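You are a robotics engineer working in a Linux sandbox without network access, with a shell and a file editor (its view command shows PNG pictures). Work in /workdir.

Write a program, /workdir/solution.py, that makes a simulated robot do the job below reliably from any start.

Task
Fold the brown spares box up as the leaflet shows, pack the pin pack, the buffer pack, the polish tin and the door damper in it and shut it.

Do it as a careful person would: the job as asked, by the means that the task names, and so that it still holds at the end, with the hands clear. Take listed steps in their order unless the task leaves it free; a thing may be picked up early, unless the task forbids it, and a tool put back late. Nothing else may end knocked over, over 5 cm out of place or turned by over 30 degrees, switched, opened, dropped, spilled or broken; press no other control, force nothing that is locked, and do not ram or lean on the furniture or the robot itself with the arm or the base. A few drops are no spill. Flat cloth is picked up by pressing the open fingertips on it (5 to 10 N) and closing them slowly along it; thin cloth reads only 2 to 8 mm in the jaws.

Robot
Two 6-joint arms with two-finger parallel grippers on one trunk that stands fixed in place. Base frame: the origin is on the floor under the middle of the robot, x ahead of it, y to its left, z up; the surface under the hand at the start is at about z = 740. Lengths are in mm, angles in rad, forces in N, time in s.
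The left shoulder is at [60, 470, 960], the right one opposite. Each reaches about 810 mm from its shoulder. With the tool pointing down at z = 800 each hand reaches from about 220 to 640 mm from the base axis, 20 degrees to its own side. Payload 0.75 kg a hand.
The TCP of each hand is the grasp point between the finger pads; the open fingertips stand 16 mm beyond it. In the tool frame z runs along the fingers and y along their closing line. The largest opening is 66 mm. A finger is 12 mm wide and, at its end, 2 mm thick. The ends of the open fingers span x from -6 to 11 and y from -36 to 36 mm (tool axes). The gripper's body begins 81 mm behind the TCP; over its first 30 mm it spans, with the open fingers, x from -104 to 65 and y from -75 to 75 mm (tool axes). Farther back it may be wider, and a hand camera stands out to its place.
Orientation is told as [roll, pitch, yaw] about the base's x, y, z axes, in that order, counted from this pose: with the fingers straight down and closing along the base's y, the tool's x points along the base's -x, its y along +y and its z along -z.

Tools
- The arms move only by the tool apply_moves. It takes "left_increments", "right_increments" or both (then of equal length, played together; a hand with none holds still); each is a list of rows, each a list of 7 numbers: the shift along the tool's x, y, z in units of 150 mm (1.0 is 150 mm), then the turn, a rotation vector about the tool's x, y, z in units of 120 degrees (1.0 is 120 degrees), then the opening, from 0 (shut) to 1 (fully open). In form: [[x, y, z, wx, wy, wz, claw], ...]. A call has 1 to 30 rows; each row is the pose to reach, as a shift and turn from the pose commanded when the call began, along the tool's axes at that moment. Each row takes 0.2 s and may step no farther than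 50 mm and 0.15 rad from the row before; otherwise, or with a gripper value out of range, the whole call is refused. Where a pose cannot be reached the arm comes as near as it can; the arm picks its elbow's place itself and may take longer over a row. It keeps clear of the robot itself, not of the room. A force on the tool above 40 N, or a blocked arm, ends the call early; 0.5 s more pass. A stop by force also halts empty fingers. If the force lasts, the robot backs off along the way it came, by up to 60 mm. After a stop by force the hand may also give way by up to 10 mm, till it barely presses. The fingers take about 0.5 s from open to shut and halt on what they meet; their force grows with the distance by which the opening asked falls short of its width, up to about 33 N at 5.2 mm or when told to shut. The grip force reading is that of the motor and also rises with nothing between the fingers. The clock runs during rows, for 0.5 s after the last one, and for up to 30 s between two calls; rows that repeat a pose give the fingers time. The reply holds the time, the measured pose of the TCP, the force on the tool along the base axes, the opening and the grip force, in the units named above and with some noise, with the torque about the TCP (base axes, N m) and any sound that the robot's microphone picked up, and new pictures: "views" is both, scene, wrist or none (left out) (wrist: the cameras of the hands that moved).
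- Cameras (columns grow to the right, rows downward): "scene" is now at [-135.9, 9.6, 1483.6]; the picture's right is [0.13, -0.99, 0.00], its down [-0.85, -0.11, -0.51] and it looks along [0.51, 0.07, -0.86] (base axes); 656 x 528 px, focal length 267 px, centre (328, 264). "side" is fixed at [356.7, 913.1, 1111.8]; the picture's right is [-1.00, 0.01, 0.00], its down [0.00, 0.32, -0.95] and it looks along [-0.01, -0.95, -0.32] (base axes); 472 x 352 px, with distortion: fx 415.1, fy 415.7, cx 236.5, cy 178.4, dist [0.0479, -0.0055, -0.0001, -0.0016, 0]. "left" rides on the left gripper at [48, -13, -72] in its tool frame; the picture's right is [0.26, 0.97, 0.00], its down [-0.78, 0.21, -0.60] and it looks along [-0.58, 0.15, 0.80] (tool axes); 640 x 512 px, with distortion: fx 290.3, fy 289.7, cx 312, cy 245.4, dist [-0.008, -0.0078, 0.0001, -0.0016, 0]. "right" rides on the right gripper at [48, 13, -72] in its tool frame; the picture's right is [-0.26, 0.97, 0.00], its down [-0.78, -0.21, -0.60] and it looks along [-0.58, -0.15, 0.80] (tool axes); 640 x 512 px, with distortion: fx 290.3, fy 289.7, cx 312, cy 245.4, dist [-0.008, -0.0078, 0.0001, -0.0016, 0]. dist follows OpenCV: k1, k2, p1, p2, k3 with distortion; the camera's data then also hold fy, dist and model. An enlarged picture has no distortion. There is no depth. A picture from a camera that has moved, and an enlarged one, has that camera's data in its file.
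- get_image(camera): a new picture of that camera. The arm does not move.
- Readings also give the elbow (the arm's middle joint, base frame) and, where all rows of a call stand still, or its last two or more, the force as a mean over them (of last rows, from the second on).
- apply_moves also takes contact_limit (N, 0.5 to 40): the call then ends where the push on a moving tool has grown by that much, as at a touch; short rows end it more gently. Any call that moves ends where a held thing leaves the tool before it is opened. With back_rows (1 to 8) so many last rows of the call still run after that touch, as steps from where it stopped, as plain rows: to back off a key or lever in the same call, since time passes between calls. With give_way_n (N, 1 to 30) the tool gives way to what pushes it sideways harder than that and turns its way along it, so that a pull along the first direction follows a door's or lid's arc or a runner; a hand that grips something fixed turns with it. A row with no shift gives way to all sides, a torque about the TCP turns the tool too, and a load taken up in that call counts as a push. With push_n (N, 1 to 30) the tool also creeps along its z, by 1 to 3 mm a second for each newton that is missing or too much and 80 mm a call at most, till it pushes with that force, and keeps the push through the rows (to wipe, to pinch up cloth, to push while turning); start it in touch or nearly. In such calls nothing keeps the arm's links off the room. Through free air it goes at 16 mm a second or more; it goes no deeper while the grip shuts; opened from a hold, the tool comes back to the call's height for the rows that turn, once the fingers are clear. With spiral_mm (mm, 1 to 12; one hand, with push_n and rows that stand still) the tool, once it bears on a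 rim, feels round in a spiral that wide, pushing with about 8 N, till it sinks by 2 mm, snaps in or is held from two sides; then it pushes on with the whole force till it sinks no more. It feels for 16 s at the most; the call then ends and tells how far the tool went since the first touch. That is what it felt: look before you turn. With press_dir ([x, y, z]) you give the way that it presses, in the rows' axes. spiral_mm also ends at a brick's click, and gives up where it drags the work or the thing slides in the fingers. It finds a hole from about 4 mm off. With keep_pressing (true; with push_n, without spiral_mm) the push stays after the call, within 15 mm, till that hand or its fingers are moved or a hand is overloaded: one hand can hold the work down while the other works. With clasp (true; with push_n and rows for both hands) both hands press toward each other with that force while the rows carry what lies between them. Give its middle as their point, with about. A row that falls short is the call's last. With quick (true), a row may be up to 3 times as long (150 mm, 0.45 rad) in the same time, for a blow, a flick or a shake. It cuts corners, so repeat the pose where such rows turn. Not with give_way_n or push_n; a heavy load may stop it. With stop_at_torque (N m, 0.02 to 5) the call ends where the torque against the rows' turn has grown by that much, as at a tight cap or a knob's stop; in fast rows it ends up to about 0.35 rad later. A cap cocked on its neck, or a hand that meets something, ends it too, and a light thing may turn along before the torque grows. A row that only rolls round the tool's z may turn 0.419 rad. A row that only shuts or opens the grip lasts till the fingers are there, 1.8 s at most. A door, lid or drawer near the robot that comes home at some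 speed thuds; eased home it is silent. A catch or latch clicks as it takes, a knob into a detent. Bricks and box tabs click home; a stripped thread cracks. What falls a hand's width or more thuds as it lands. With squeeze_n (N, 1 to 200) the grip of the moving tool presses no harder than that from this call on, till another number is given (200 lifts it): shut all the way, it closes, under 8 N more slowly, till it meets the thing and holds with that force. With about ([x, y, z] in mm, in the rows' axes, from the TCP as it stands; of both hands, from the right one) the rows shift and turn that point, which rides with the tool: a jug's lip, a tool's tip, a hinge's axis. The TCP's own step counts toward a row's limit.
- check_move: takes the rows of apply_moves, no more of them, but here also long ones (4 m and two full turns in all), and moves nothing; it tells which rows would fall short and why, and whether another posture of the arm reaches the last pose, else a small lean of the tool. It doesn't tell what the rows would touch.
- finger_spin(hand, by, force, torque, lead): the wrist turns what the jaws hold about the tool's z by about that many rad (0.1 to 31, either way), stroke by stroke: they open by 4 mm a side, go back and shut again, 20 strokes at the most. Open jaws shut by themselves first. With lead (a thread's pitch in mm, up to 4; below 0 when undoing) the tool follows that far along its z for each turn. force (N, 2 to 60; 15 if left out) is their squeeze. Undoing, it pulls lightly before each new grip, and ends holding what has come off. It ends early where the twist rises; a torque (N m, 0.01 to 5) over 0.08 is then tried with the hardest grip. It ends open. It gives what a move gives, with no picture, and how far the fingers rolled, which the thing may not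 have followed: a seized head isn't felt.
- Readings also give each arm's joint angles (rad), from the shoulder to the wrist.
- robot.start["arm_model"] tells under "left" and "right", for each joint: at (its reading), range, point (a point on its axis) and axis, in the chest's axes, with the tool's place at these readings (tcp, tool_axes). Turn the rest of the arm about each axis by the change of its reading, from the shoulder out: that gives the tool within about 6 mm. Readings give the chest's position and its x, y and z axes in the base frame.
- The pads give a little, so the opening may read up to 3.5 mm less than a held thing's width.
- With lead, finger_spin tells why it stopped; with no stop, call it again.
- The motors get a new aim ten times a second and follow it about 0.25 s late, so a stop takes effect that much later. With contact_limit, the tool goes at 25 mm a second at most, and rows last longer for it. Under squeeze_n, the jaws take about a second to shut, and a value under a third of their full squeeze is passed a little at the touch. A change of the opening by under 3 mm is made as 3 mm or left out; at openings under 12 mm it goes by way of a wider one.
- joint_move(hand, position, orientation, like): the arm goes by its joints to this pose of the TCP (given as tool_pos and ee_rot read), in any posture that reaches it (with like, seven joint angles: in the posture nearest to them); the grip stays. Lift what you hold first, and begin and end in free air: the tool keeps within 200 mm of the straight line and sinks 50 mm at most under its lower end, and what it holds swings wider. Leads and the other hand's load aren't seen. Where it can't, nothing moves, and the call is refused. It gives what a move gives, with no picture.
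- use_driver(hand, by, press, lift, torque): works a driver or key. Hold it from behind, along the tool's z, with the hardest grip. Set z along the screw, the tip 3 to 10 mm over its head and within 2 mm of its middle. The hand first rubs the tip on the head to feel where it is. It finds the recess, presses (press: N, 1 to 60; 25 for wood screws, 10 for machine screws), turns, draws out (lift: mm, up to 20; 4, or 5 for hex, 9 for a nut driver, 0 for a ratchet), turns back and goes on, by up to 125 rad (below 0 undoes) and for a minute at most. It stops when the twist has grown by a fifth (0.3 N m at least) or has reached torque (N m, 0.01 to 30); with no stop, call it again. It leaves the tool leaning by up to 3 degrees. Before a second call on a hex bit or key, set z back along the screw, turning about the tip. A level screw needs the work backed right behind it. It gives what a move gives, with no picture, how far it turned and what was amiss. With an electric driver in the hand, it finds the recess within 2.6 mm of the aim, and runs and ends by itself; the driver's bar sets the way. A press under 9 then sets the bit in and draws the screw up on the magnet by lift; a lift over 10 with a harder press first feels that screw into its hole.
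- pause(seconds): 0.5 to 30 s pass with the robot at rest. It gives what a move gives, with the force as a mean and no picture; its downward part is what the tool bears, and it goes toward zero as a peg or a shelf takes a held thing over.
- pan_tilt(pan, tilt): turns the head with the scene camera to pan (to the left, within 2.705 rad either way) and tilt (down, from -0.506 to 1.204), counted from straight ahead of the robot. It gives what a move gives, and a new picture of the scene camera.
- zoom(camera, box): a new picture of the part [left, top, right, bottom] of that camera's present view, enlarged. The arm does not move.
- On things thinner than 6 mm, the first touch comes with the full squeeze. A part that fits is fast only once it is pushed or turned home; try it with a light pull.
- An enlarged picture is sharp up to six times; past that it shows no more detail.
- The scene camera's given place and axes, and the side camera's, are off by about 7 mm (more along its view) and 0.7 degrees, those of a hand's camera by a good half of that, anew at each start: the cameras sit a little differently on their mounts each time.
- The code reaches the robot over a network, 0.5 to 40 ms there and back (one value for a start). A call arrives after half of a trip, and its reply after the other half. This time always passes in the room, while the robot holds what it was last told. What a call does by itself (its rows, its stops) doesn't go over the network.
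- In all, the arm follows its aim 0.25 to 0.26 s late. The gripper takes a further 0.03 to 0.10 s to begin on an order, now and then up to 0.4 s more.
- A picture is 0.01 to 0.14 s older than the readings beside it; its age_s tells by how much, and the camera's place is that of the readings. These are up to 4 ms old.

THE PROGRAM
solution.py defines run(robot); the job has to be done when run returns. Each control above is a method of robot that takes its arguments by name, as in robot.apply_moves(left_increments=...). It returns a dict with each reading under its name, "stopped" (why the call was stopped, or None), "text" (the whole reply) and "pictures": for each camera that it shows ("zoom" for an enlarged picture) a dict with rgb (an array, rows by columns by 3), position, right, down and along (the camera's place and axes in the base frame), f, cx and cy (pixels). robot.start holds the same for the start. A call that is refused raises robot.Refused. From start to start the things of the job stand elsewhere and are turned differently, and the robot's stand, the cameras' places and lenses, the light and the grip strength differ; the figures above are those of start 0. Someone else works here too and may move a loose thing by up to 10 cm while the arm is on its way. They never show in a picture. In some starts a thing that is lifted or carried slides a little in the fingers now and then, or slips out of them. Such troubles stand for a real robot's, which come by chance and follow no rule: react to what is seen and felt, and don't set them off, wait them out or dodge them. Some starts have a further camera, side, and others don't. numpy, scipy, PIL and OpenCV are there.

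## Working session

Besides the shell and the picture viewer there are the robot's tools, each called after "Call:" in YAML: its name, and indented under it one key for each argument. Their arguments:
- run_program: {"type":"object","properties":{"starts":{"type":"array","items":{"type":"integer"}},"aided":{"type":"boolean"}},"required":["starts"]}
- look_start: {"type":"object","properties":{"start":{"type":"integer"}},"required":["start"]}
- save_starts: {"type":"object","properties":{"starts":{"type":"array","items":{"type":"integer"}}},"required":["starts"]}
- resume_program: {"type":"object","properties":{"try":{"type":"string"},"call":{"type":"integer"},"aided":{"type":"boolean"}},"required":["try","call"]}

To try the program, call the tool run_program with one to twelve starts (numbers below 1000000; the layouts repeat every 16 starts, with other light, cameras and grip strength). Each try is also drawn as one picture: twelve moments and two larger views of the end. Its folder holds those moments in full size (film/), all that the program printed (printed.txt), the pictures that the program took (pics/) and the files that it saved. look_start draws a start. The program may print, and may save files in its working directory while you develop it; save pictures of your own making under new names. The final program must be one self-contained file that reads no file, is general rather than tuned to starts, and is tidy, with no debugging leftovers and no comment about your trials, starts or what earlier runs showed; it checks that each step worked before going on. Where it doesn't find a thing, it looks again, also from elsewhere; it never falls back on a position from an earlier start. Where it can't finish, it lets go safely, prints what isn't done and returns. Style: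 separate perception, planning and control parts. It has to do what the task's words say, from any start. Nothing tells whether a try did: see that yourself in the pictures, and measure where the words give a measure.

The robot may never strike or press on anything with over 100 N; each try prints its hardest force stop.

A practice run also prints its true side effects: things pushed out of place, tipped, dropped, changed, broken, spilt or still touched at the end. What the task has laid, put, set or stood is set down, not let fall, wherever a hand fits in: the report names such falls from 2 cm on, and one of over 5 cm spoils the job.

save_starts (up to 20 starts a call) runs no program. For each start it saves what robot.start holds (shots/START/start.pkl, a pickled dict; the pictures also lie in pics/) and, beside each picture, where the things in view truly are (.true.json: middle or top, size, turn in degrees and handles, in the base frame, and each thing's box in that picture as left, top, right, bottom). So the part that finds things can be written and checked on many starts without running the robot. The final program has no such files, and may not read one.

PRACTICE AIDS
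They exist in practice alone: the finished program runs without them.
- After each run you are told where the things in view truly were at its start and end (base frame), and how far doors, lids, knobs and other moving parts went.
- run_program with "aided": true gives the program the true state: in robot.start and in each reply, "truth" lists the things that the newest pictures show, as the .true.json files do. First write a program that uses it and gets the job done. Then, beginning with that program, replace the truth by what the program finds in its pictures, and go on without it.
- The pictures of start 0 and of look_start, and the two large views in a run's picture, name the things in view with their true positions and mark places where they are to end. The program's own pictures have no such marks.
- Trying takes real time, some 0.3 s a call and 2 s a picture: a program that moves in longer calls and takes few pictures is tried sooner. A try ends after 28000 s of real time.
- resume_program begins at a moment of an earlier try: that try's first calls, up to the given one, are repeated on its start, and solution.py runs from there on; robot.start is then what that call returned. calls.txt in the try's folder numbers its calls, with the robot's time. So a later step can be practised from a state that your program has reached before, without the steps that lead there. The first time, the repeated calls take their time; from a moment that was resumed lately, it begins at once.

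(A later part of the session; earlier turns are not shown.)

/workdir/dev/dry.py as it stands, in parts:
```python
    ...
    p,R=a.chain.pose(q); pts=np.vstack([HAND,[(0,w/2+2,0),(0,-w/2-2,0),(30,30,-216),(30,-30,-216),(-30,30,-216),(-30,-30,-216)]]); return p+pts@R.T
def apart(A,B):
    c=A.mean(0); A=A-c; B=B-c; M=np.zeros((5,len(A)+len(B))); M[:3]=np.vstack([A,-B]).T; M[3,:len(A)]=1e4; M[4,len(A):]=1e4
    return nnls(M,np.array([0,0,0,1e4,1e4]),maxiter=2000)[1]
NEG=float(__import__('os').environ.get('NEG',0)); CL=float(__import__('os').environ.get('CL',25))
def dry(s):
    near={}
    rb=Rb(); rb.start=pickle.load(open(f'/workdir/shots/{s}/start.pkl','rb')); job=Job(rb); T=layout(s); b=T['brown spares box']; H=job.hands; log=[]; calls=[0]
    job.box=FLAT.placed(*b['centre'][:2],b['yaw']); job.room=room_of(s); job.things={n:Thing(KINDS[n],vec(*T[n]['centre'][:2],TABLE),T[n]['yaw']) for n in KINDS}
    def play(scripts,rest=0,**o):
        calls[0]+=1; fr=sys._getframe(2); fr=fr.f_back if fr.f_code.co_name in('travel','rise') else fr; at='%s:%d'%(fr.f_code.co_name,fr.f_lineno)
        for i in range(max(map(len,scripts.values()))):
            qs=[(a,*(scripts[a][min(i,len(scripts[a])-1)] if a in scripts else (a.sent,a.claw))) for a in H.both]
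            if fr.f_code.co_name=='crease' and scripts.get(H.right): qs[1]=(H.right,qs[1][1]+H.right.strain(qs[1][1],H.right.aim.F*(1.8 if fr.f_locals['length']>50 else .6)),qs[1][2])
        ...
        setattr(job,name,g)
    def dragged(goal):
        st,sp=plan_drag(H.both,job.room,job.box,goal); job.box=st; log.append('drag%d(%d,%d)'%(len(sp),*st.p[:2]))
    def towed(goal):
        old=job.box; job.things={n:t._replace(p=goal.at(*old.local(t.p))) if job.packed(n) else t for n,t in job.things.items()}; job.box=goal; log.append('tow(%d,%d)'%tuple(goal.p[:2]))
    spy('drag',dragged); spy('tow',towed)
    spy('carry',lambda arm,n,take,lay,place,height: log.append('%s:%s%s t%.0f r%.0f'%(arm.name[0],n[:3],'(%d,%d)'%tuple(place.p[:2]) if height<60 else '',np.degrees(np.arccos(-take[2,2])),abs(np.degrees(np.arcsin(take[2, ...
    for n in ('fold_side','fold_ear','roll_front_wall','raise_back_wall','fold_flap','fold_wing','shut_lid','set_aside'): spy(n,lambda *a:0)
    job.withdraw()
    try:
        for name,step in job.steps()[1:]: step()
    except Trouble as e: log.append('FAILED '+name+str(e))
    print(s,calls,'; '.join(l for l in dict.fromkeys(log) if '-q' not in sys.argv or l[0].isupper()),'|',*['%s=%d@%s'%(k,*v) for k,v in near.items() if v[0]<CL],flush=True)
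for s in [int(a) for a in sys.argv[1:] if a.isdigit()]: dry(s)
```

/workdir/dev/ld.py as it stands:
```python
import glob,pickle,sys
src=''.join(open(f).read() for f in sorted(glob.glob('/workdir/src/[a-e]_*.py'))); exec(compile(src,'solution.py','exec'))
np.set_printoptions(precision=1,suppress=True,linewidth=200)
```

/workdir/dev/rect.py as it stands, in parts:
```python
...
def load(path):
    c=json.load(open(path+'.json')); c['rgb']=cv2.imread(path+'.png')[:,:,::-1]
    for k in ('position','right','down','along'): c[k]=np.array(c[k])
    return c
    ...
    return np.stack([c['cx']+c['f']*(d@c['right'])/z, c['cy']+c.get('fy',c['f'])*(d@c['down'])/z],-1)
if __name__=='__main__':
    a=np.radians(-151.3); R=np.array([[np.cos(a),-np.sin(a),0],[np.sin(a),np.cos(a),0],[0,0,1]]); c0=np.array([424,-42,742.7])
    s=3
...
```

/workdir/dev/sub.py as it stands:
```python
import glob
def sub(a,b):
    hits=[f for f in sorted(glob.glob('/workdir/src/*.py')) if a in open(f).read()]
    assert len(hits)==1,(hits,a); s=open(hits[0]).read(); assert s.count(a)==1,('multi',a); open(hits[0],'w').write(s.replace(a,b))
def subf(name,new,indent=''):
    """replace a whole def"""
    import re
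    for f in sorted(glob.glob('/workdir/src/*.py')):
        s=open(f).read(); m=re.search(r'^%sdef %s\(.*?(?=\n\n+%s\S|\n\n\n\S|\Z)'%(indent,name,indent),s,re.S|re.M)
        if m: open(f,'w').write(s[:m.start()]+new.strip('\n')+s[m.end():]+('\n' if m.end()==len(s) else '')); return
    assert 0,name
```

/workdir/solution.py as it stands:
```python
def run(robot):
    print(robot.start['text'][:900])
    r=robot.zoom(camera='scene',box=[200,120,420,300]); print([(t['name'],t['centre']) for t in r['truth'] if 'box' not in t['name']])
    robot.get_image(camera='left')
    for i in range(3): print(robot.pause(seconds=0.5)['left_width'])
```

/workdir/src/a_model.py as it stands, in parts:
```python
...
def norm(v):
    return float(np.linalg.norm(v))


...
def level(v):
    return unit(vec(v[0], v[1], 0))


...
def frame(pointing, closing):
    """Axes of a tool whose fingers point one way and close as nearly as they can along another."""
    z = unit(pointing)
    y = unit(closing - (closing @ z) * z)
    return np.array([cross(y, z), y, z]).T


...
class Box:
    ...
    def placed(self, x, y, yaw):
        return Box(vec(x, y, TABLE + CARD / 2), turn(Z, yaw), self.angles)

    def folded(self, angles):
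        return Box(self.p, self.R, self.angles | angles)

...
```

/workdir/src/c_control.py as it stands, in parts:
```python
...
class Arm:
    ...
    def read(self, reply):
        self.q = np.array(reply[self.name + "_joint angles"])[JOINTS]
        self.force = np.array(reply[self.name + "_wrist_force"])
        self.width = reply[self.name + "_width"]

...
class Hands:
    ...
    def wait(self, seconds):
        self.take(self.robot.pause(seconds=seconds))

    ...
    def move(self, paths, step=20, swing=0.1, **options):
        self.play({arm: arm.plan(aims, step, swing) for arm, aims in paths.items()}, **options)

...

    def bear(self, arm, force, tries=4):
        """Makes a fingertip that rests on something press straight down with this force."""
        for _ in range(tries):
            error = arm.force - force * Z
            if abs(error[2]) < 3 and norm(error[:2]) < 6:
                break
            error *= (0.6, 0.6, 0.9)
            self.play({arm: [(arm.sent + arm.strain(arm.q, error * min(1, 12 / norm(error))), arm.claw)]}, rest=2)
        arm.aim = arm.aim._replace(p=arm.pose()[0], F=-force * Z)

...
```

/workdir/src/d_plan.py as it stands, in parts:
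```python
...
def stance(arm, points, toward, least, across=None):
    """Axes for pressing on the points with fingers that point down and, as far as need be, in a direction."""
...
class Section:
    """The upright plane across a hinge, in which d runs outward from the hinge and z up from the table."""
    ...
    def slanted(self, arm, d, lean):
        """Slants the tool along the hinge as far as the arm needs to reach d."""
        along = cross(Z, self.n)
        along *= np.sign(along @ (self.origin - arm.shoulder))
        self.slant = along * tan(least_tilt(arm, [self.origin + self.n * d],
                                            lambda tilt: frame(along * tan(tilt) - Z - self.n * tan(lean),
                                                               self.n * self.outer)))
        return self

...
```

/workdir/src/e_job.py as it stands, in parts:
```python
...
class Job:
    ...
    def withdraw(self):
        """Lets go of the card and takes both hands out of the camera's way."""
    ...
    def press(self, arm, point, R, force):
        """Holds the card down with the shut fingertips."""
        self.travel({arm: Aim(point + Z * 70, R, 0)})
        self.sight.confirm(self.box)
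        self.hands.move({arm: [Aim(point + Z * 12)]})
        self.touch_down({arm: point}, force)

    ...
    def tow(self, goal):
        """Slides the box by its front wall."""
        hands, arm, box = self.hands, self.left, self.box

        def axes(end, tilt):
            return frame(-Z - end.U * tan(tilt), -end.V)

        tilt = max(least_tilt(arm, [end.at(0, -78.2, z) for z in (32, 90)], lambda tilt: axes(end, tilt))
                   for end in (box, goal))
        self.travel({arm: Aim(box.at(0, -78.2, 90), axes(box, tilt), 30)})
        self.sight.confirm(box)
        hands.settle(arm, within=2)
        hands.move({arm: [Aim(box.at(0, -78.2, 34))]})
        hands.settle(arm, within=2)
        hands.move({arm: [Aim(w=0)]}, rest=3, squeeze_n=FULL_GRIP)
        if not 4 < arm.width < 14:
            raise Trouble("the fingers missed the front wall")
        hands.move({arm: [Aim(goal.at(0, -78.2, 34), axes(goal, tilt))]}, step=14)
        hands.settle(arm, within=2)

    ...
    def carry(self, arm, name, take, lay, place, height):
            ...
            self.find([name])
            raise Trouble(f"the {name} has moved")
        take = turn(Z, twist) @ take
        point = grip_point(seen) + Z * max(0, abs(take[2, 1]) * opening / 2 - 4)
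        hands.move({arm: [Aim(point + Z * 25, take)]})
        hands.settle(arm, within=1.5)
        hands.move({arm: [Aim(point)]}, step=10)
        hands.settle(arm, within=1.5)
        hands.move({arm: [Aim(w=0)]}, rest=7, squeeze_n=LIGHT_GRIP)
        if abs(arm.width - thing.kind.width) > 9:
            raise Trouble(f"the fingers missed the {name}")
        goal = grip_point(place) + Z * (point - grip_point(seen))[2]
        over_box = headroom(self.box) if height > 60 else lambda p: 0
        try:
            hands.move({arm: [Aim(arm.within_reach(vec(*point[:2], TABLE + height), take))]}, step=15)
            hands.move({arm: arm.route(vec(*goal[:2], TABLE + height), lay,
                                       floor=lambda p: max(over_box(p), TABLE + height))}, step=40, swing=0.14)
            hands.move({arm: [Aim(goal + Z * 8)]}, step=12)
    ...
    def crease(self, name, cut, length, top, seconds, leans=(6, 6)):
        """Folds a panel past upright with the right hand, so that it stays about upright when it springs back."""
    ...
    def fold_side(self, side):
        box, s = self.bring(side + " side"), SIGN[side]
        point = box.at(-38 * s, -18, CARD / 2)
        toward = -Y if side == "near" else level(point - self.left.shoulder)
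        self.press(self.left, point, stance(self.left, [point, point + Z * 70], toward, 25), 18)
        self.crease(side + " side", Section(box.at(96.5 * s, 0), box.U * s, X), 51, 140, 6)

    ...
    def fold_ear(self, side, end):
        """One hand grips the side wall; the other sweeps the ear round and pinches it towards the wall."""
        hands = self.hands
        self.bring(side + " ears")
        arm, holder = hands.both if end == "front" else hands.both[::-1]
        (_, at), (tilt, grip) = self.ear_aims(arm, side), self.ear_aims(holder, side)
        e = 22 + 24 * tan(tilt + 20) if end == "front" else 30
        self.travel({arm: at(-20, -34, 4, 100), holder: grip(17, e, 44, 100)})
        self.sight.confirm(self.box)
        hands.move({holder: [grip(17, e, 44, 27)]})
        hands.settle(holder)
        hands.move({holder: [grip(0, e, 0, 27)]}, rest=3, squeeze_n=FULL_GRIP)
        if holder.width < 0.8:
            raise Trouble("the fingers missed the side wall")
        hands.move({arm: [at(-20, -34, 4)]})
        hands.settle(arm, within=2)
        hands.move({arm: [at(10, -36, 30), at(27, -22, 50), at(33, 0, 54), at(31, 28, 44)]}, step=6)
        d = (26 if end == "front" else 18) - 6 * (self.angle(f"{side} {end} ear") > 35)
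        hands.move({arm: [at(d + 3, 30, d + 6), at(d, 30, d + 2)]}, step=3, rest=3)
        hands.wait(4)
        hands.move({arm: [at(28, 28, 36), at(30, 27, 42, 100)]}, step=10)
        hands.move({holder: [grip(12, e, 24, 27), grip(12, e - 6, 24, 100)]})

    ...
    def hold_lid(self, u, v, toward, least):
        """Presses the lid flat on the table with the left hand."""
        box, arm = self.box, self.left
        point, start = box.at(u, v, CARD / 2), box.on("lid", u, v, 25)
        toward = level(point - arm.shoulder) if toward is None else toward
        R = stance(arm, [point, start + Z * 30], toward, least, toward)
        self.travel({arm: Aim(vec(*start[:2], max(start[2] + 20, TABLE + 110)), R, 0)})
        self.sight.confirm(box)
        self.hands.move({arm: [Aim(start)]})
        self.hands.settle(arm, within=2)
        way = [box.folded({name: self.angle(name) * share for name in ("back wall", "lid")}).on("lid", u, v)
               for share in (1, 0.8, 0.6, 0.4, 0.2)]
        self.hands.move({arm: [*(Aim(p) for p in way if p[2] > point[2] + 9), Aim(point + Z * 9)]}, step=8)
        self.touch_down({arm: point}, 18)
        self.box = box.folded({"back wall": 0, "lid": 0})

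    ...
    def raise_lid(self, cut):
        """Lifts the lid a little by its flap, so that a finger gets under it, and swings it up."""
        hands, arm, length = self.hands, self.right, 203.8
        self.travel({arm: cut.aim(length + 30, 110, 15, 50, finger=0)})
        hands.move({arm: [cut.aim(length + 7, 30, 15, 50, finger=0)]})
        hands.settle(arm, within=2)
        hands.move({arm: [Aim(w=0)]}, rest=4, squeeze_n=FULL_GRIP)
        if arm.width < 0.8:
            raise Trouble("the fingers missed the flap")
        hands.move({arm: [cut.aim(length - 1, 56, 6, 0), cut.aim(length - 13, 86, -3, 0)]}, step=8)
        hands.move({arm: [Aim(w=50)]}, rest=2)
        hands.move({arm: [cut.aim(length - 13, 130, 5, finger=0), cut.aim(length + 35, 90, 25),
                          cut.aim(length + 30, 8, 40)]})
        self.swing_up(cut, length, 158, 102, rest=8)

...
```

```bash
cd /workdir; ls runs | tail -12; cat runs/064_start12/printed.txt | tail -20; cat runs/065_start12/printed.txt 2>/dev/null | tail -20; grep -n -i "meet" -r runs/*/calls.txt runs/*/printed.txt | head
```

```text
056_start0
057_start0
058_start0
059_start0
060_start0
061_start0
062_start0
063_start0
064_start1
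064_start12
064_start8
065_start1
    try: r = f(self, *a, **k)
             ~^^^^^^^^^^^^^^^
  File "solution.py", line 1207, in withdraw
    hands.resync()
    ~~~~~~~~~~~~^^
  File "solution.py", line 798, in resync
    self.take(self.robot.joint_move(hand=arm.name, position=(p - R @ TIP).tolist(),
              ~~~~~~~~~~~~~~~~~~~~~^^^^^^^^^^^^^^^^^^^^^^^^^^^^^^^^^^^^^^^^^^^^^^^^
                                    orientation=Rotation.from_matrix(R @ DOWN).as_euler("xyz").tolist(),
                                    ^^^^^^^^^^^^^^^^^^^^^^^^^^^^^^^^^^^^^^^^^^^^^^^^^^^^^^^^^^^^^^^^^^^^
                                    like=np.insert(q, 2, 0).tolist()))
                                    ^^^^^^^^^^^^^^^^^^^^^^^^^^^^^^^^^
  File "solution.py", line 1775, in call
    r = f(**a); s.n += 1; s.last = r; s.note(r)
           ~~~~~~~~~~~~^^
Refused: it found no way there; nothing moved
runs/019_start11/printed.txt:1:[1. 0. 0.] 6 right hand would fall short: row 6, 7, 8, 9 (row 6: the arm would meet the robot's body; short by 12.0 mm and 0.0 rad; no clear posture reaches the last pose from here; it does with the tool turned by [0.0, 0.524, 0.0] rad about the base axes)
runs/019_start11/printed.txt:2:[1. 0. 0.] -10 right hand would fall short: row 9 (row 9: the arm would meet the robot's body; short by 10.0 mm and 0.0 rad; no clear posture reaches the last pose from here; it does with the tool turned by [0.0, 0.262, 0.0] rad about the base axes)
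runs/019_start11/printed.txt:3:[-1. -0. -0.] 6 right hand would fall short: row 6, 7, 8, 9 (row 6: the arm would meet the robot's body; short by 12.0 mm and 0.0 rad; no clear posture reaches the last pose from here; it does with the tool turned by [0.0, 0.524, 0.0] rad about the base axes)
runs/019_start11/printed.txt:4:[-1. -0. -0.] -10 right hand would fall short: row 9 (row 9: the arm would meet the robot's body; short by 10.0 mm and 0.0 rad; no clear posture reaches the last pose from here; it does with the tool turned by [0.0, 0.262, 0.0] rad about the base axes)
runs/064_start12/printed.txt:10:   #185 right hand out of reach, approached as far as the arm can: row 1 (row 1: the arm would meet the other arm; short by 14.0 mm and 0.017 rad)
runs/064_start12/printed.txt:12:   #187 left hand out of reach, approached as far as the arm can: row 1 (row 1: the arm would meet the other arm; short by 15.0 mm and 0.017 rad)
runs/064_start12/printed.txt:13:   #188 left hand out of reach, approached as far as the arm can: row 7 (row 7: the arm would meet the other arm; short by 16.0 mm and 0.0 rad)
runs/064_start12/printed.txt:14:   #189 left hand out of reach, approached as far as the arm can: row 1 (row 1: the arm would meet the other arm; short by 27.0 mm and 0.052 rad)
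runs/064_start12/printed.txt:16:   #190 left hand out of reach, approached as far as the arm can: row 1 (row 1: the arm would meet the other arm; short by 27.0 mm and 0.052 rad)
runs/064_start12/printed.txt:17:   #191 left hand out of reach, approached as far as the arm can: row 1 (row 1: the arm would meet the other arm; short by 28.0 mm and 0.052 rad)
```

```bash
cd /workdir; time CL=70 python3 dev/dry.py 12 1
```

```text
12 [394] l:pin(406,216) t0 r0; l:doo(302,248) t0 r0; drag2(330,-77); drag2(334,-65); drag2(402,-65); drag2(355,-65); tow(365,40); l:pol t0 r0; l:pin t0 r0; l:buf t24 r0; l:doo t0 r0; tow(385,125); tow(347,125); tow(385,45) | withdraw=0@withdraw:1201 sidefar=0@catch_edge:1412 sidenear=0@catch_edge:1412 earnearback=47@fold_ear:1513 earnearfront=35@fold_ear:1513 earfarback=46@fold_ear:1515 earfarfront=32@fold_ear:1513 wall=32@touch_down:1218 flap=11@crease:1451 wingfar=0@crease:1451 wingnear=0@catch_edge:1412 lid=32@touch_down:1218
1 [372] l:pin(298,272) t0 r0; l:doo(374,216) t0 r0; drag2(373,-100); drag2(350,-65); drag2(404,-65); tow(365,40); l:pol t6 r0; l:pin t0 r0; l:buf t0 r0; l:doo t0 r0; tow(385,125); tow(385,45) | withdraw=0@withdraw:1201 sidefar=0@catch_edge:1412 sidenear=0@catch_edge:1412 earnearback=47@fold_ear:1513 earnearfront=35@fold_ear:1513 earfarback=56@fold_ear:1515 earfarfront=42@fold_ear:1513 wall=32@touch_down:1218 flap=11@crease:1451 wingfar=0@crease:1451 wingnear=0@catch_edge:1412 lid=32@touch_down:1218
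real	0m30.532s
user	0m29.970s
sys	0m0.168s
```

```bash
cd /workdir
python3 - <<'E'
s=open('dev/dry.py').read()
s=s.replace("""def apart(A,B):
    c=A.mean(0); A=A-c; B=B-c; M=np.zeros((5,len(A)+len(B))); M[:3]=np.vstack([A,-B]).T; M[3,:len(A)]=1e4; M[4,len(A):]=1e4
    return nnls(M,np.array([0,0,0,1e4,1e4]),maxiter=2000)[1]""","""_i=np.arange(6000)+.5; _z=1-2*_i/6000; DIRS=np.array([np.sqrt(1-_z*_z)*np.cos(_i*2.39996),np.sqrt(1-_z*_z)*np.sin(_i*2.39996),_z]); DIRS=DIRS[:,DIRS[1]>-0.3]
def apart(A,B): return np.max((A@DIRS).min(0)-(B@DIRS).max(0))""")
s=s.replace("def dry(s):","def dry(s,only=None):")
s=s.replace("""    job.withdraw()
    try:
        for name""","""    job.withdraw()
    if only:
        try: only(job)
        except Trouble as e: log.append('FAILED '+str(e))
        return near,list(dict.fromkeys(log))
    try:
        for name""")
s=s.replace("for s in [int(a) for a in sys.argv[1:] if a.isdigit()]: dry(s)","if __name__=='__main__':\n    for s in [int(a) for a in sys.argv[1:] if a.isdigit()]: dry(s)")
open('dev/dry.py','w').write(s)
E
cat > dev/hold.py <<'E'
import sys; sys.path.insert(0,'dev'); import dry as D; from dry import *
def side(sd,x,tilt,roll,slant=0,y=-65):
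    def only(job):
        job.box=box=FLAT.placed(x,y,180); s=SIGN[sd]; point=box.at(-38*s,-18,CARD/2)
        toward=-Y if sd=='near' else level(point-job.left.shoulder)
        R=stance(job.left,[point,point+Z*70],toward,tilt,None if not roll else roll*toward); only.t=np.degrees(np.arccos(-R[2,2]))
        job.press(job.left,point,R,18); cut=Section(box.at(96.5*s,0),box.U*s,X)
        job.crease(sd+' side',cut,51,140,6); only.s=np.degrees(np.arctan(norm(cut.slant))); job.withdraw()
    near,log=dry(3,only); print(sd,x,'tilt',tilt,'roll',roll,'->t%.0f s%.0f'%(getattr(only,'t',0),getattr(only,'s',-1)),sorted((int(v[0]),v[1]) for v in near.values())[:2],log,flush=True)
if __name__=='__main__':
  for sd,xs in (('far',(322,350,378)),('near',(393,450))):
    for tilt,roll in ((25,0),(40,0),(30,1),(38,1),(30,-1),(38,-1)):
        for x in xs: side(sd,x,tilt,roll)
E
python3 dev/hold.py
```

```text
far 322 tilt 25 roll 0 ->t25 s0 [(-61, 'crease:1459'), (-55, 'crease:1451')] []
far 350 tilt 25 roll 0 ->t25 s5 [(-58, 'crease:1459'), (-54, 'crease:1451')] []
far 378 tilt 25 roll 0 ->t25 s14 [(-51, 'crease:1451'), (-41, 'crease:1459')] []
far 322 tilt 40 roll 0 ->t40 s0 [(-36, 'crease:1451'), (-29, 'crease:1459')] []
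far 350 tilt 40 roll 0 ->t40 s5 [(-28, 'crease:1451'), (-21, 'crease:1459')] []
far 378 tilt 40 roll 0 ->t40 s14 [(-14, 'crease:1451'), (-6, 'crease:1459')] []
far 322 tilt 30 roll 1 ->t30 s0 [(-37, 'crease:1459'), (-29, 'crease:1451')] ['PLATE l touch_down:1218', 'PLATE l catch_edge:1412', 'PLATE l ease_off:1417', 'PLATE l crease:1451', 'PLATE l crease:1459', 'PLATE l crease:1463', 'PLATE l relax:871']
far 350 tilt 30 roll 1 ->t30 s5 [(-29, 'crease:1459'), (-24, 'crease:1451')] []
far 378 tilt 30 roll 1 ->t30 s14 [(-15, 'crease:1459'), (-14, 'crease:1451')] []
far 322 tilt 38 roll 1 ->t38 s0 [(-21, 'crease:1459'), (-15, 'crease:1451')] ['PLATE l press:1213', 'PLATE l touch_down:1218', 'PLATE l catch_edge:1412', 'PLATE l ease_off:1417', 'PLATE l crease:1451', 'PLATE l crease:1459', 'PLATE l crease:1463', 'PLATE l relax:871']
far 350 tilt 38 roll 1 ->t38 s5 [(-13, 'crease:1459'), (-9, 'crease:1451')] []
far 378 tilt 38 roll 1 ->t38 s14 [(0, 'crease:1459'), (1, 'crease:1451')] []
far 322 tilt 30 roll -1 ->t30 s0 [(-37, 'crease:1459'), (-29, 'crease:1451')] []
far 350 tilt 30 roll -1 ->t30 s5 [(-29, 'crease:1459'), (-24, 'crease:1451')] []
far 378 tilt 30 roll -1 ->t30 s14 [(-15, 'crease:1459'), (-14, 'crease:1451')] []
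far 322 tilt 38 roll -1 ->t38 s0 [(-21, 'crease:1459'), (-15, 'crease:1451')] []
far 350 tilt 38 roll -1 ->t38 s5 [(-14, 'crease:1459'), (-9, 'crease:1451')] []
far 378 tilt 38 roll -1 ->t38 s14 [(0, 'crease:1459'), (1, 'crease:1451')] []
near 393 tilt 25 roll 0 ->t25 s0 [(-55, 'crease:1459'), (-52, 'crease:1451')] []
near 450 tilt 25 roll 0 ->t41 s0 [(-25, 'crease:1451'), (-25, 'crease:1459')] []
near 393 tilt 40 roll 0 ->t40 s0 [(-29, 'crease:1451'), (-29, 'crease:1459')] []
near 450 tilt 40 roll 0 ->t41 s0 [(-25, 'crease:1451'), (-25, 'crease:1459')] []
near 393 tilt 30 roll 1 ->t30 s0 [(-33, 'crease:1459'), (-23, 'crease:1451')] []
near 450 tilt 30 roll 1 ->t39 s0 [(-17, 'crease:1459'), (-6, 'crease:1451')] []
near 393 tilt 38 roll 1 ->t38 s0 [(-19, 'crease:1459'), (-10, 'crease:1451')] []
near 450 tilt 38 roll 1 ->t39 s0 [(-17, 'crease:1459'), (-6, 'crease:1451')] []
near 393 tilt 30 roll -1 ->t30 s0 [(-28, 'crease:1459'), (-19, 'crease:1451')] []
near 450 tilt 30 roll -1 ->t43 s0 [(-7, 'crease:1459'), (1, 'crease:1451')] []
near 393 tilt 38 roll -1 ->t38 s0 [(-16, 'crease:1459'), (-8, 'crease:1451')] []
near 450 tilt 38 roll -1 ->t43 s0 [(-7, 'crease:1459'), (1, 'crease:1451')] []
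```

```bash
cd /workdir; PYTHONPATH=dev python3 - <<'E'
from sub import *
sub("stance(self.left, [point, point + Z * 70], toward, 25), 18)","stance(self.left, [point, point + Z * 70], toward, 38), 18)")
sub("""                                            lambda tilt: frame(along * tan(tilt) - Z - self.n * tan(lean),
                                                               self.n * self.outer)))""","""                                            lambda tilt: frame(along * tan(tilt) - Z - self.n * tan(lean),
                                                               self.n * self.outer), 8))""")
sub('"""Slants the tool along the hinge as far as the arm needs to reach d."""','"""Slants the tool along the hinge, away from the other hand and as far as the arm needs to reach d."""')
E
cat > dev/hold2.py <<'E'
import sys; sys.path.insert(0,'dev'); import dry as D; from dry import *
def wing(sd,x,tilt,v=202,u=42,y=125):
    def only(job):
        job.box=box=FLAT.placed(x,y,180).folded(LOCKED)
        if sd=='flap':
            job.hold_lid(45,v,None,tilt); cut=Section(box.at(-45, 285.4), box.V, Y); only.t=np.degrees(np.arccos(-job.left.aim.R[2,2]))
            job.crease("flap", cut, 42.6, 102, 0, leans=(8, 20))
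        else:
            s=SIGN[sd]; job.hold_lid(-u*s,v,-Y if sd=='near' else None,tilt); only.t=np.degrees(np.arccos(-job.left.aim.R[2,2])); cut=Section(box.at(92.3*s,225),box.U*s,X)
            job.crease(sd+' wing',cut,42.7,157,6)
        only.s=np.degrees(np.arctan(norm(cut.slant))); job.withdraw()
    near,log=dry(3,only); print(sd,x,'tilt',tilt,'v',v,'->t%.0f s%.0f'%(getattr(only,'t',0),getattr(only,'s',-1)),sorted((int(v[0]),v[1]) for v in near.values())[:2],log,flush=True)
if __name__=='__main__':
  for sd,xs,ts in (('flap',(368,400),(27,35)),('far',(335,385,400),(27,36)),('near',(368,385,440),(32,38))):
    for tilt in ts:
        for x in xs: wing(sd,x,tilt)
E
python3 dev/hold2.py & python3 - <<'E'
import sys; sys.path.insert(0,'/workdir/dev')
from hold import *
for sd,xs in (('far',(322,350,378)),('near',(393,420,450,470))):
    for x in xs: side(sd,x,38,0)
E
wait
```

```text
flap 368 tilt 27 v 202 ->t27 s8 [(0, 'crease:1451'), (7, 'raise_panel:1438')] []
far 322 tilt 38 roll 0 ->t38 s8 [(-28, 'crease:1451'), (-19, 'crease:1459')] []
flap 400 tilt 27 v 202 ->t27 s8 [(0, 'crease:1451'), (7, 'raise_panel:1438')] []
far 350 tilt 38 roll 0 ->t38 s8 [(-28, 'crease:1451'), (-20, 'crease:1459')] []
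flap 368 tilt 35 v 202 ->t35 s8 [(14, 'crease:1451'), (21, 'raise_panel:1438')] []
far 378 tilt 38 roll 0 ->t38 s14 [(-19, 'crease:1451'), (-12, 'crease:1459')] []
flap 400 tilt 35 v 202 ->t35 s8 [(13, 'crease:1451'), (21, 'raise_panel:1438')] []
near 393 tilt 38 roll 0 ->t38 s8 [(-21, 'crease:1451'), (-20, 'crease:1459')] []
far 335 tilt 27 v 202 ->t27 s8 [(-14, 'crease:1459'), (-9, 'crease:1451')] ['PLATE l touch_down:1218', 'PLATE l ease_off:1417', 'PLATE l crease:1459', 'PLATE l crease:1463', 'PLATE l relax:871']
near 420 tilt 38 roll 0 ->t38 s8 [(-20, 'crease:1451'), (-19, 'crease:1459')] []
near 450 tilt 38 roll 0 ->t41 s8 [(-13, 'crease:1451'), (-13, 'crease:1459')] []
far 385 tilt 27 v 202 ->t27 s8 [(-14, 'crease:1459'), (-8, 'crease:1451')] []
near 470 tilt 38 roll 0 ->t43 s8 [(-12, 'crease:1459'), (-11, 'crease:1451')] []
far 400 tilt 27 v 202 ->t27 s8 [(-13, 'crease:1459'), (-7, 'crease:1451')] []
far 335 tilt 36 v 202 ->t36 s8 [(4, 'crease:1459'), (8, 'crease:1451')] ['PLATE l hold_lid:1664', 'PLATE l touch_down:1218', 'PLATE l catch_edge:1412', 'PLATE l ease_off:1417', 'PLATE l crease:1451', 'PLATE l crease:1459', 'PLATE l crease:1463', 'PLATE l relax:871']
far 385 tilt 36 v 202 ->t36 s8 [(4, 'crease:1459'), (10, 'crease:1451')] []
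far 400 tilt 36 v 202 ->t36 s8 [(4, 'crease:1459'), (10, 'crease:1451')] []
near 368 tilt 32 v 202 ->t32 s8 [(-14, 'crease:1459'), (-7, 'crease:1451')] []
near 385 tilt 32 v 202 ->t32 s8 [(-14, 'crease:1459'), (-7, 'crease:1451')] []
near 440 tilt 32 v 202 ->t43 s8 [(0, 'crease:1459'), (6, 'crease:1451')] []
near 368 tilt 38 v 202 ->t38 s8 [(-4, 'crease:1459'), (2, 'crease:1451')] []
near 385 tilt 38 v 202 ->t38 s8 [(-4, 'crease:1459'), (2, 'crease:1463')] []
near 440 tilt 38 v 202 ->t43 s8 [(0, 'crease:1459'), (6, 'crease:1451')] []
```

```bash
cd /workdir; PYTHONPATH=dev python3 - <<'E'
from sub import *
sub('"""Slants the tool along the hinge, away from the other hand and as far as the arm needs to reach d."""','"""Slants the tool along the hinge: a little to leave the other hand room, and as far as it takes to reach d."""')
sub("R = stance(arm, [point, start + Z * 30], toward, least, toward)","R = stance(arm, [point, start + Z * 30], toward, least, -np.sign(u) * toward)")
# grip
sub('''    def bear(self, arm, force, tries=4):''','''    def grip(self, arm, squeeze, aim=Aim(w=0)):
        """Shuts the fingers; tells their opening once they have come to rest."""
        self.move({arm: [aim]}, rest=3, squeeze_n=squeeze)
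        for _ in range(6):
            before = arm.width
            self.wait(0.5)
            if before - arm.width < 0.6:
                break
        return arm.width

    def bear(self, arm, force, tries=4):''')
sub('''        hands.move({arm: [Aim(w=0)]}, rest=3, squeeze_n=FULL_GRIP)
        if not 4 < arm.width < 14:''','''        if not 4 < hands.grip(arm, FULL_GRIP) < 14:''')
sub('''        hands.move({arm: [Aim(w=0)]}, rest=7, squeeze_n=LIGHT_GRIP)
        if abs(arm.width - thing.kind.width) > 9:''','''        if abs(hands.grip(arm, LIGHT_GRIP) - thing.kind.width) > 9:''')
sub('''        hands.move({holder: [grip(0, e, 0, 27)]}, rest=3, squeeze_n=FULL_GRIP)
        if holder.width < 0.8:''','''        if hands.grip(holder, FULL_GRIP, grip(0, e, 0, 27)) < 0.8:''')
sub('''        hands.move({arm: [Aim(w=0)]}, rest=4, squeeze_n=FULL_GRIP)
        if arm.width < 0.8:''','''        if hands.grip(arm, FULL_GRIP) < 0.8:''')
E
python3 dev/hold2.py; cat runs/065_start1/printed.txt; cat runs/064_start1/printed.txt; cat runs/064_start8/printed.txt
```

```text
flap 368 tilt 27 v 202 ->t27 s8 [(0, 'crease:1459'), (7, 'raise_panel:1446')] []
flap 400 tilt 27 v 202 ->t27 s8 [(0, 'crease:1459'), (7, 'raise_panel:1446')] []
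flap 368 tilt 35 v 202 ->t35 s8 [(14, 'crease:1459'), (21, 'raise_panel:1446')] []
flap 400 tilt 35 v 202 ->t35 s8 [(13, 'crease:1459'), (21, 'raise_panel:1446')] []
far 335 tilt 27 v 202 ->t27 s8 [(-14, 'crease:1467'), (-9, 'crease:1459')] []
far 385 tilt 27 v 202 ->t27 s8 [(-14, 'crease:1467'), (-8, 'crease:1459')] []
far 400 tilt 27 v 202 ->t27 s8 [(-14, 'crease:1467'), (-7, 'crease:1459')] []
far 335 tilt 36 v 202 ->t36 s8 [(4, 'crease:1467'), (8, 'crease:1459')] []
far 385 tilt 36 v 202 ->t36 s8 [(4, 'crease:1467'), (9, 'crease:1459')] []
far 400 tilt 36 v 202 ->t36 s8 [(4, 'crease:1467'), (10, 'crease:1459')] []
near 368 tilt 32 v 202 ->t32 s8 [(-14, 'crease:1467'), (-7, 'crease:1459')] []
near 385 tilt 32 v 202 ->t32 s8 [(-14, 'crease:1467'), (-7, 'crease:1459')] []
near 440 tilt 32 v 202 ->t43 s8 [(0, 'crease:1467'), (6, 'crease:1459')] []
near 368 tilt 38 v 202 ->t38 s8 [(-4, 'crease:1467'), (2, 'crease:1459')] []
near 385 tilt 38 v 202 ->t38 s8 [(-4, 'crease:1467'), (2, 'crease:1471')] []
near 440 tilt 38 v 202 ->t43 s8 [(0, 'crease:1467'), (6, 'crease:1459')] []
time: 138.1
left_tool_pos: [269.5, 54.2, 761.8]
left_ee_rot: [0.047, 0.061, -1.618]
left_wrist_force: [-1.4, 1.9, 0.4]
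left_mean force: [-1.66, 3.8, 1.24]
left_moment: [0.06, 0.02, -0.01]
left_width: 36.4
left_grip_force: 0.0
left_joint angles: [1.134, 0.702, 0.0, 1.552, -0.089, 0.923, -0.431]
left_elbow: [160.8, 253.2, 1151.0]
right_tool_pos: [333.8, -469.9, 1018.6]
right_ee_rot: [-0.002, -0.002, 0.007]
right_wrist_force: [-1.3, -0.2, 0.6]
right_mean force: [-0.92, -0.22, -0.09]
right_moment: [0.01, -0.03, -0.06]
right_width: 66.1
right_grip_force: 0.1
right_joint angles: [0.002, -0.272, 0.0, 1.998, -0.002, 1.414, -0.007]
right_elbow: [37.2, -470.0, 1265.0]
left joints allow a turn about the tool's z of: [2.618, -3.491]
chest position: [0.1, 0.1, 960.0]
chest axes: [[1.0, 0.0, 0.0], [0.0, 1.0, 0.0], [0.0, 0.0, 1.0]]
head pan, tilt: [-0.002, 0.951]
[('pin pack', [275.0, -38.0, 750.0]), ('buffer pack', [455.0, 206.0, 749.0]), ('polish tin', [558.0, 123.0, 749.0]), ('door damper', [317.0, 166.0, 748.0])]
18.8
0.0
0.0
STEP 0 find the blank and the things call 0 t 0
   edge 238.0 depth [858, 858, 666, 638] (435,-183,144) err(7,-3,-0)
STEP 1 fold the sides up call 65 t 123
   mark 66 far
   #67 carry l pin pack (273,50)->(298,272) tilt 0 roll 0
   #87 carry l pin pack (284,-41)->(298,272) tilt 0 roll 0
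   #106 carry l door damper (326,169)->(374,216) tilt 0 roll 0
   #124 drag (435,-183,144)->(350,-65)
   #142 drag (404,-111,158)->(350,-65)
   #160 drag (368,-68,173)->(350,-65)
   #215 see (355,-67,176) err(7,-3,0) fs 91 fbe 0/-35
   mark 216 near
   #217 drag (355,-67,176)->(404,-65)
   #272 see (403,-66,179) err(7,-3,-0) ns 82 fs 91 fbe 0/-35
STEP 2 fold the ears in call 273 t 448
   mark 274 near back
   #290 see (402,-65,178) err(7,-2,0) ns 84 nbe 90 fs 91 fbe 0/-35
   mark 291 near front
   #310 see (401,-67,178) err(7,-3,0) ns 87 nfe 84 nbe 90 fs 91 fbe 0/-35
   mark 311 far back
   #324 stopped in row 1 (right hand): the force on the tool passed its limit at 42 N (the readings are from after the stop); the commanded pose is now the measured one
   #324 TROUBLE stopped in row 1 (right hand): the force on the tool passed its limit at 42 N (the readings are from after the @ fold_ear:1510 settle:856
   #330 see (398,-67,179) err(7,-3,-0) ns 89 nfe 84 nbe 90 fs 84 fbe 90/-35
   mark 331 far front
   #353 see (395,-68,179) err(7,-2,-1) ns 90 nfe 84 nbe 90 fs 91 ffe 96 fbe 90/-35
STEP 3 roll the front wall in call 354 t 579
   mark 355
   #411 heard: click, click
   #416 see (397,-64,180) err(7,-3,-0) nbe 90 fbe 89/-35
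STEP 4 fold the back wall up call 417 t 698
   #440 see (398,-64,180) err(8,-1,-0) BW 31 li 12 nbe 90 fbe 89/-35
STEP 5 pack the things call 441 t 756
   #443 tow (398,-64,180)->(365,40)
   #457 carry l polish tin (564,119)->(400,0) tilt 12 roll 0
   #483 carry l pin pack (298,272)->(401,62) tilt 0 roll 0
   #500 carry l buffer pack (462,203)->(327,65) tilt 0 roll 0
   #519 carry l door damper (373,215)->(330,5) tilt 0 roll 0
STEP 6 fold the flap and the wings in call 541 t 891
   mark 542
   #542 tow (363,40,179)->(385,125)
   #556 carry l buffer pack (327,67)->(326,276) tilt 0 roll 0
   #563 TROUBLE the buffer pack has moved @ carry:1368
   #600 see (384,124,181) err(8,-3,0) li 5 fl 58 nbe 90 fbe 88
   mark 601 far
   #639 see (385,123,181) err(7,-2,-0) fl 59 nbe 90 fbe 88 fwg 98
   mark 640 near
   #679 see (385,121,181) err(7,-2,0) li 4 fl 58 nbe 90 nwg 100 fbe 88 fwg 97
STEP 7 shut the lid call 680 t 1144
   mark 681
   #681 tow (385,121,181)->(385,45)
   #747 see (382,46,179) err(7,-3,0) BW 87 li 96 fl 55/85 nbe 90 nwg 101 fbe 90 fwg 96
END call 748 t 1271
STEP 0 find the blank and the things call 0 t 0
   edge 290.0 depth [858, 858, 774, 790] (429,-202,183) err(0,0,0)
STEP 1 fold the sides up call 64 t 119
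   mark 65 far
   #66 carry l pin pack (459,81)->(374,216) tilt 0 roll 0
   #90 drag (429,-202,183)->(352,-65)
   #108 drag (369,-86,182)->(352,-65)
   #159 see (358,-69,180) err(0,0,0) fs 20
   mark 160 far
   #185 see (356,-73,180) err(0,0,-0) fs 86 fbe 0/-10
   mark 186 near
   #187 carry l door damper (532,129)->(554,216) tilt 0 roll 0
   #209 drag (356,-73,180)->(456,-65)
   #259 see (461,-69,180) err(0,0,0) ns 81 fs 86 fbe 0/-9
STEP 2 fold the ears in call 260 t 447
   mark 261 near back
   #278 see (464,-68,181) err(0,0,-0) ns 83 nbe 93 fs 86
   mark 279 near front
   #296 see (469,-65,181) err(0,0,0) ns 86 nbe 93 fs 86
   mark 297 far back
   #298 carry l buffer pack (469,182)->(458,272) tilt 0 roll 0
   #318 drag (469,-66,181)->(388,-65)
   #358 see (400,-64,181) err(0,0,0) ns 94 nbe 93 fs 87 fbe 92
   mark 359 far front
   #378 see (402,-64,182) err(0,0,-0) ns 97 nbe 93 fs 87 ffe 93 fbe 92
STEP 3 roll the front wall in call 379 t 640
   mark 380
   #438 heard: click, click
   #443 see (406,-56,182) err(0,0,-0) nbe 93 fbe 91
STEP 4 fold the back wall up call 444 t 759
   #470 see (408,-56,183) err(0,2,-0) BW 32 li 10 nbe 93 fbe 87/91
STEP 5 pack the things call 471 t 820
   #473 carry r polish tin (635,-112)->(447,-96) tilt 30 roll 0
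   #496 tow (411,-58,183)->(365,40)
   #514 carry l pin pack (377,216)->(399,62) tilt 0 roll 0
   #535 carry l buffer pack (461,271)->(325,64) tilt 0 roll 0
   #563 carry l door damper (557,214)->(328,4) tilt 0 roll 0
STEP 6 fold the flap and the wings in call 585 t 971
   mark 586
   #586 tow (362,40,179)->(385,125)
   #639 see (374,127,184) err(0,0,-0) li 5 fl 51 nbe 93 fbe 84
   mark 640 far
   #640 tow (374,127,184)->(385,125)
   #694 see (385,123,180) err(0,0,-0) fl 52 nbe 93 fbe 85 fwg 105
   mark 695 near
   #695 tow (385,123,180)->(444,125)
   #711 carry l buffer pack (357,150)->(358,280) tilt 0 roll 0
   #718 TROUBLE the buffer pack has moved @ carry:1368
   #769 see (443,121,179) err(0,0,0) li 5 fl 51 nbe 93 nwg 103 fbe 87 fwg 103
STEP 7 shut the lid call 770 t 1283
   mark 771
   #771 tow (443,121,179)->(385,45)
   #831 see (384,50,180) err(0,0,0) BW 88 li 96 fl 55/86 nbe 90 nwg 100 fbe 90 fwg 103
END call 832 t 1407
```

```bash
cd /workdir; cat dev/tf.py; python3 - <<'E'
import pickle,cv2,numpy as np
ims=[]
for f in ('runs/064_start1/follow0215.pkl','runs/064_start1/follow0272.pkl'):
    d=pickle.load(open(f,'rb')); ims.append(d[0]['rgb'][...,::-1]); print({k:v.get('now') for k,v in d[4].items()})
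cv2.imwrite('/tmp/m.png',np.hstack(ims)); print(ims[0].shape)
E
```

```text
exec(open('/workdir/dev/ld.py').read())
import time
def follow(picture,box,changed):
    s=Sight.__new__(Sight); s.close_up=lambda *a:picture
    def no(b): raise Trouble('lost')
    s.search=no
    return s.follow(box,*changed)
bad=0;n=0;t0=time.time()
for f in sorted(sum([glob.glob(f'/workdir/runs/{a}*/follow*.pkl') for a in sys.argv[1:] or ['']],[])):
    pic,place,b,ch,truth=pickle.load(open(f,'rb'))
    if not ch: continue
    if isinstance(ch,dict):
        ch=[{k:ch[k] for k in g} for g in (('back wall','lid'),('front wall','wall top'),('wall top','inner wall')) if g[0] in ch]+[{k:m} for k,m in ch.items() if k not in ('back wall','lid','front wall','wall top','inner wall')]
        if ch[0].get('back wall')==92: ch.append({'flap':100})
    ang=dict(b[2])
    if ang['inner wall']>85 and abs(truth.get('inner wall',{}).get('now',95)-95)<8: ang|=LOCKED
    for k in ang:
        if not any(k in g for g in ch) and k in truth and 'now' in truth[k] and abs(truth[k]['now']-ang[k])>12: ang[k]=truth[k]['now']
    box=Box(b[0],b[1],ang); n+=1
    try: r=follow(Picture(pic,place),box,ch)
    except Trouble: print(f[14:],'LOST'); continue
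    e=['%s %.0f/%.0f'%(k,r.angles[k],truth[k]['now']) for k in r.angles if k in truth and 'now' in truth[k] and abs(r.angles[k]-truth[k]['now'])>6]
    if '-v' in sys.argv: print(f[14:-4],{k:int(r.angles[k]) for g in ch for k in g})
    if e: print(f[14:-4],*e); bad+=1
print(n,'pictures',bad,'off','%.1fs each'%((time.time()-t0)/n))
{'brown spares box': None, 'pin pack': None, 'inside': None, 'buffer pack': None, 'polish tin': None, 'door damper': None, 'flap': 0.0, 'lid': 0.0, 'far wing': 0.1, 'near wing': 0.1, 'back wall': -0.0, 'far back ear': -34.8, 'near back ear': 0.0}
{'brown spares box': None, 'pin pack': None, 'inside': None, 'buffer pack': None, 'polish tin': None, 'door damper': None, 'flap': 0.0, 'near wing': 0.1, 'lid': 0.0, 'far wing': 0.1, 'near back ear': -0.7, 'back wall': -0.0, 'far back ear': -34.7}
(528, 656, 3)
```

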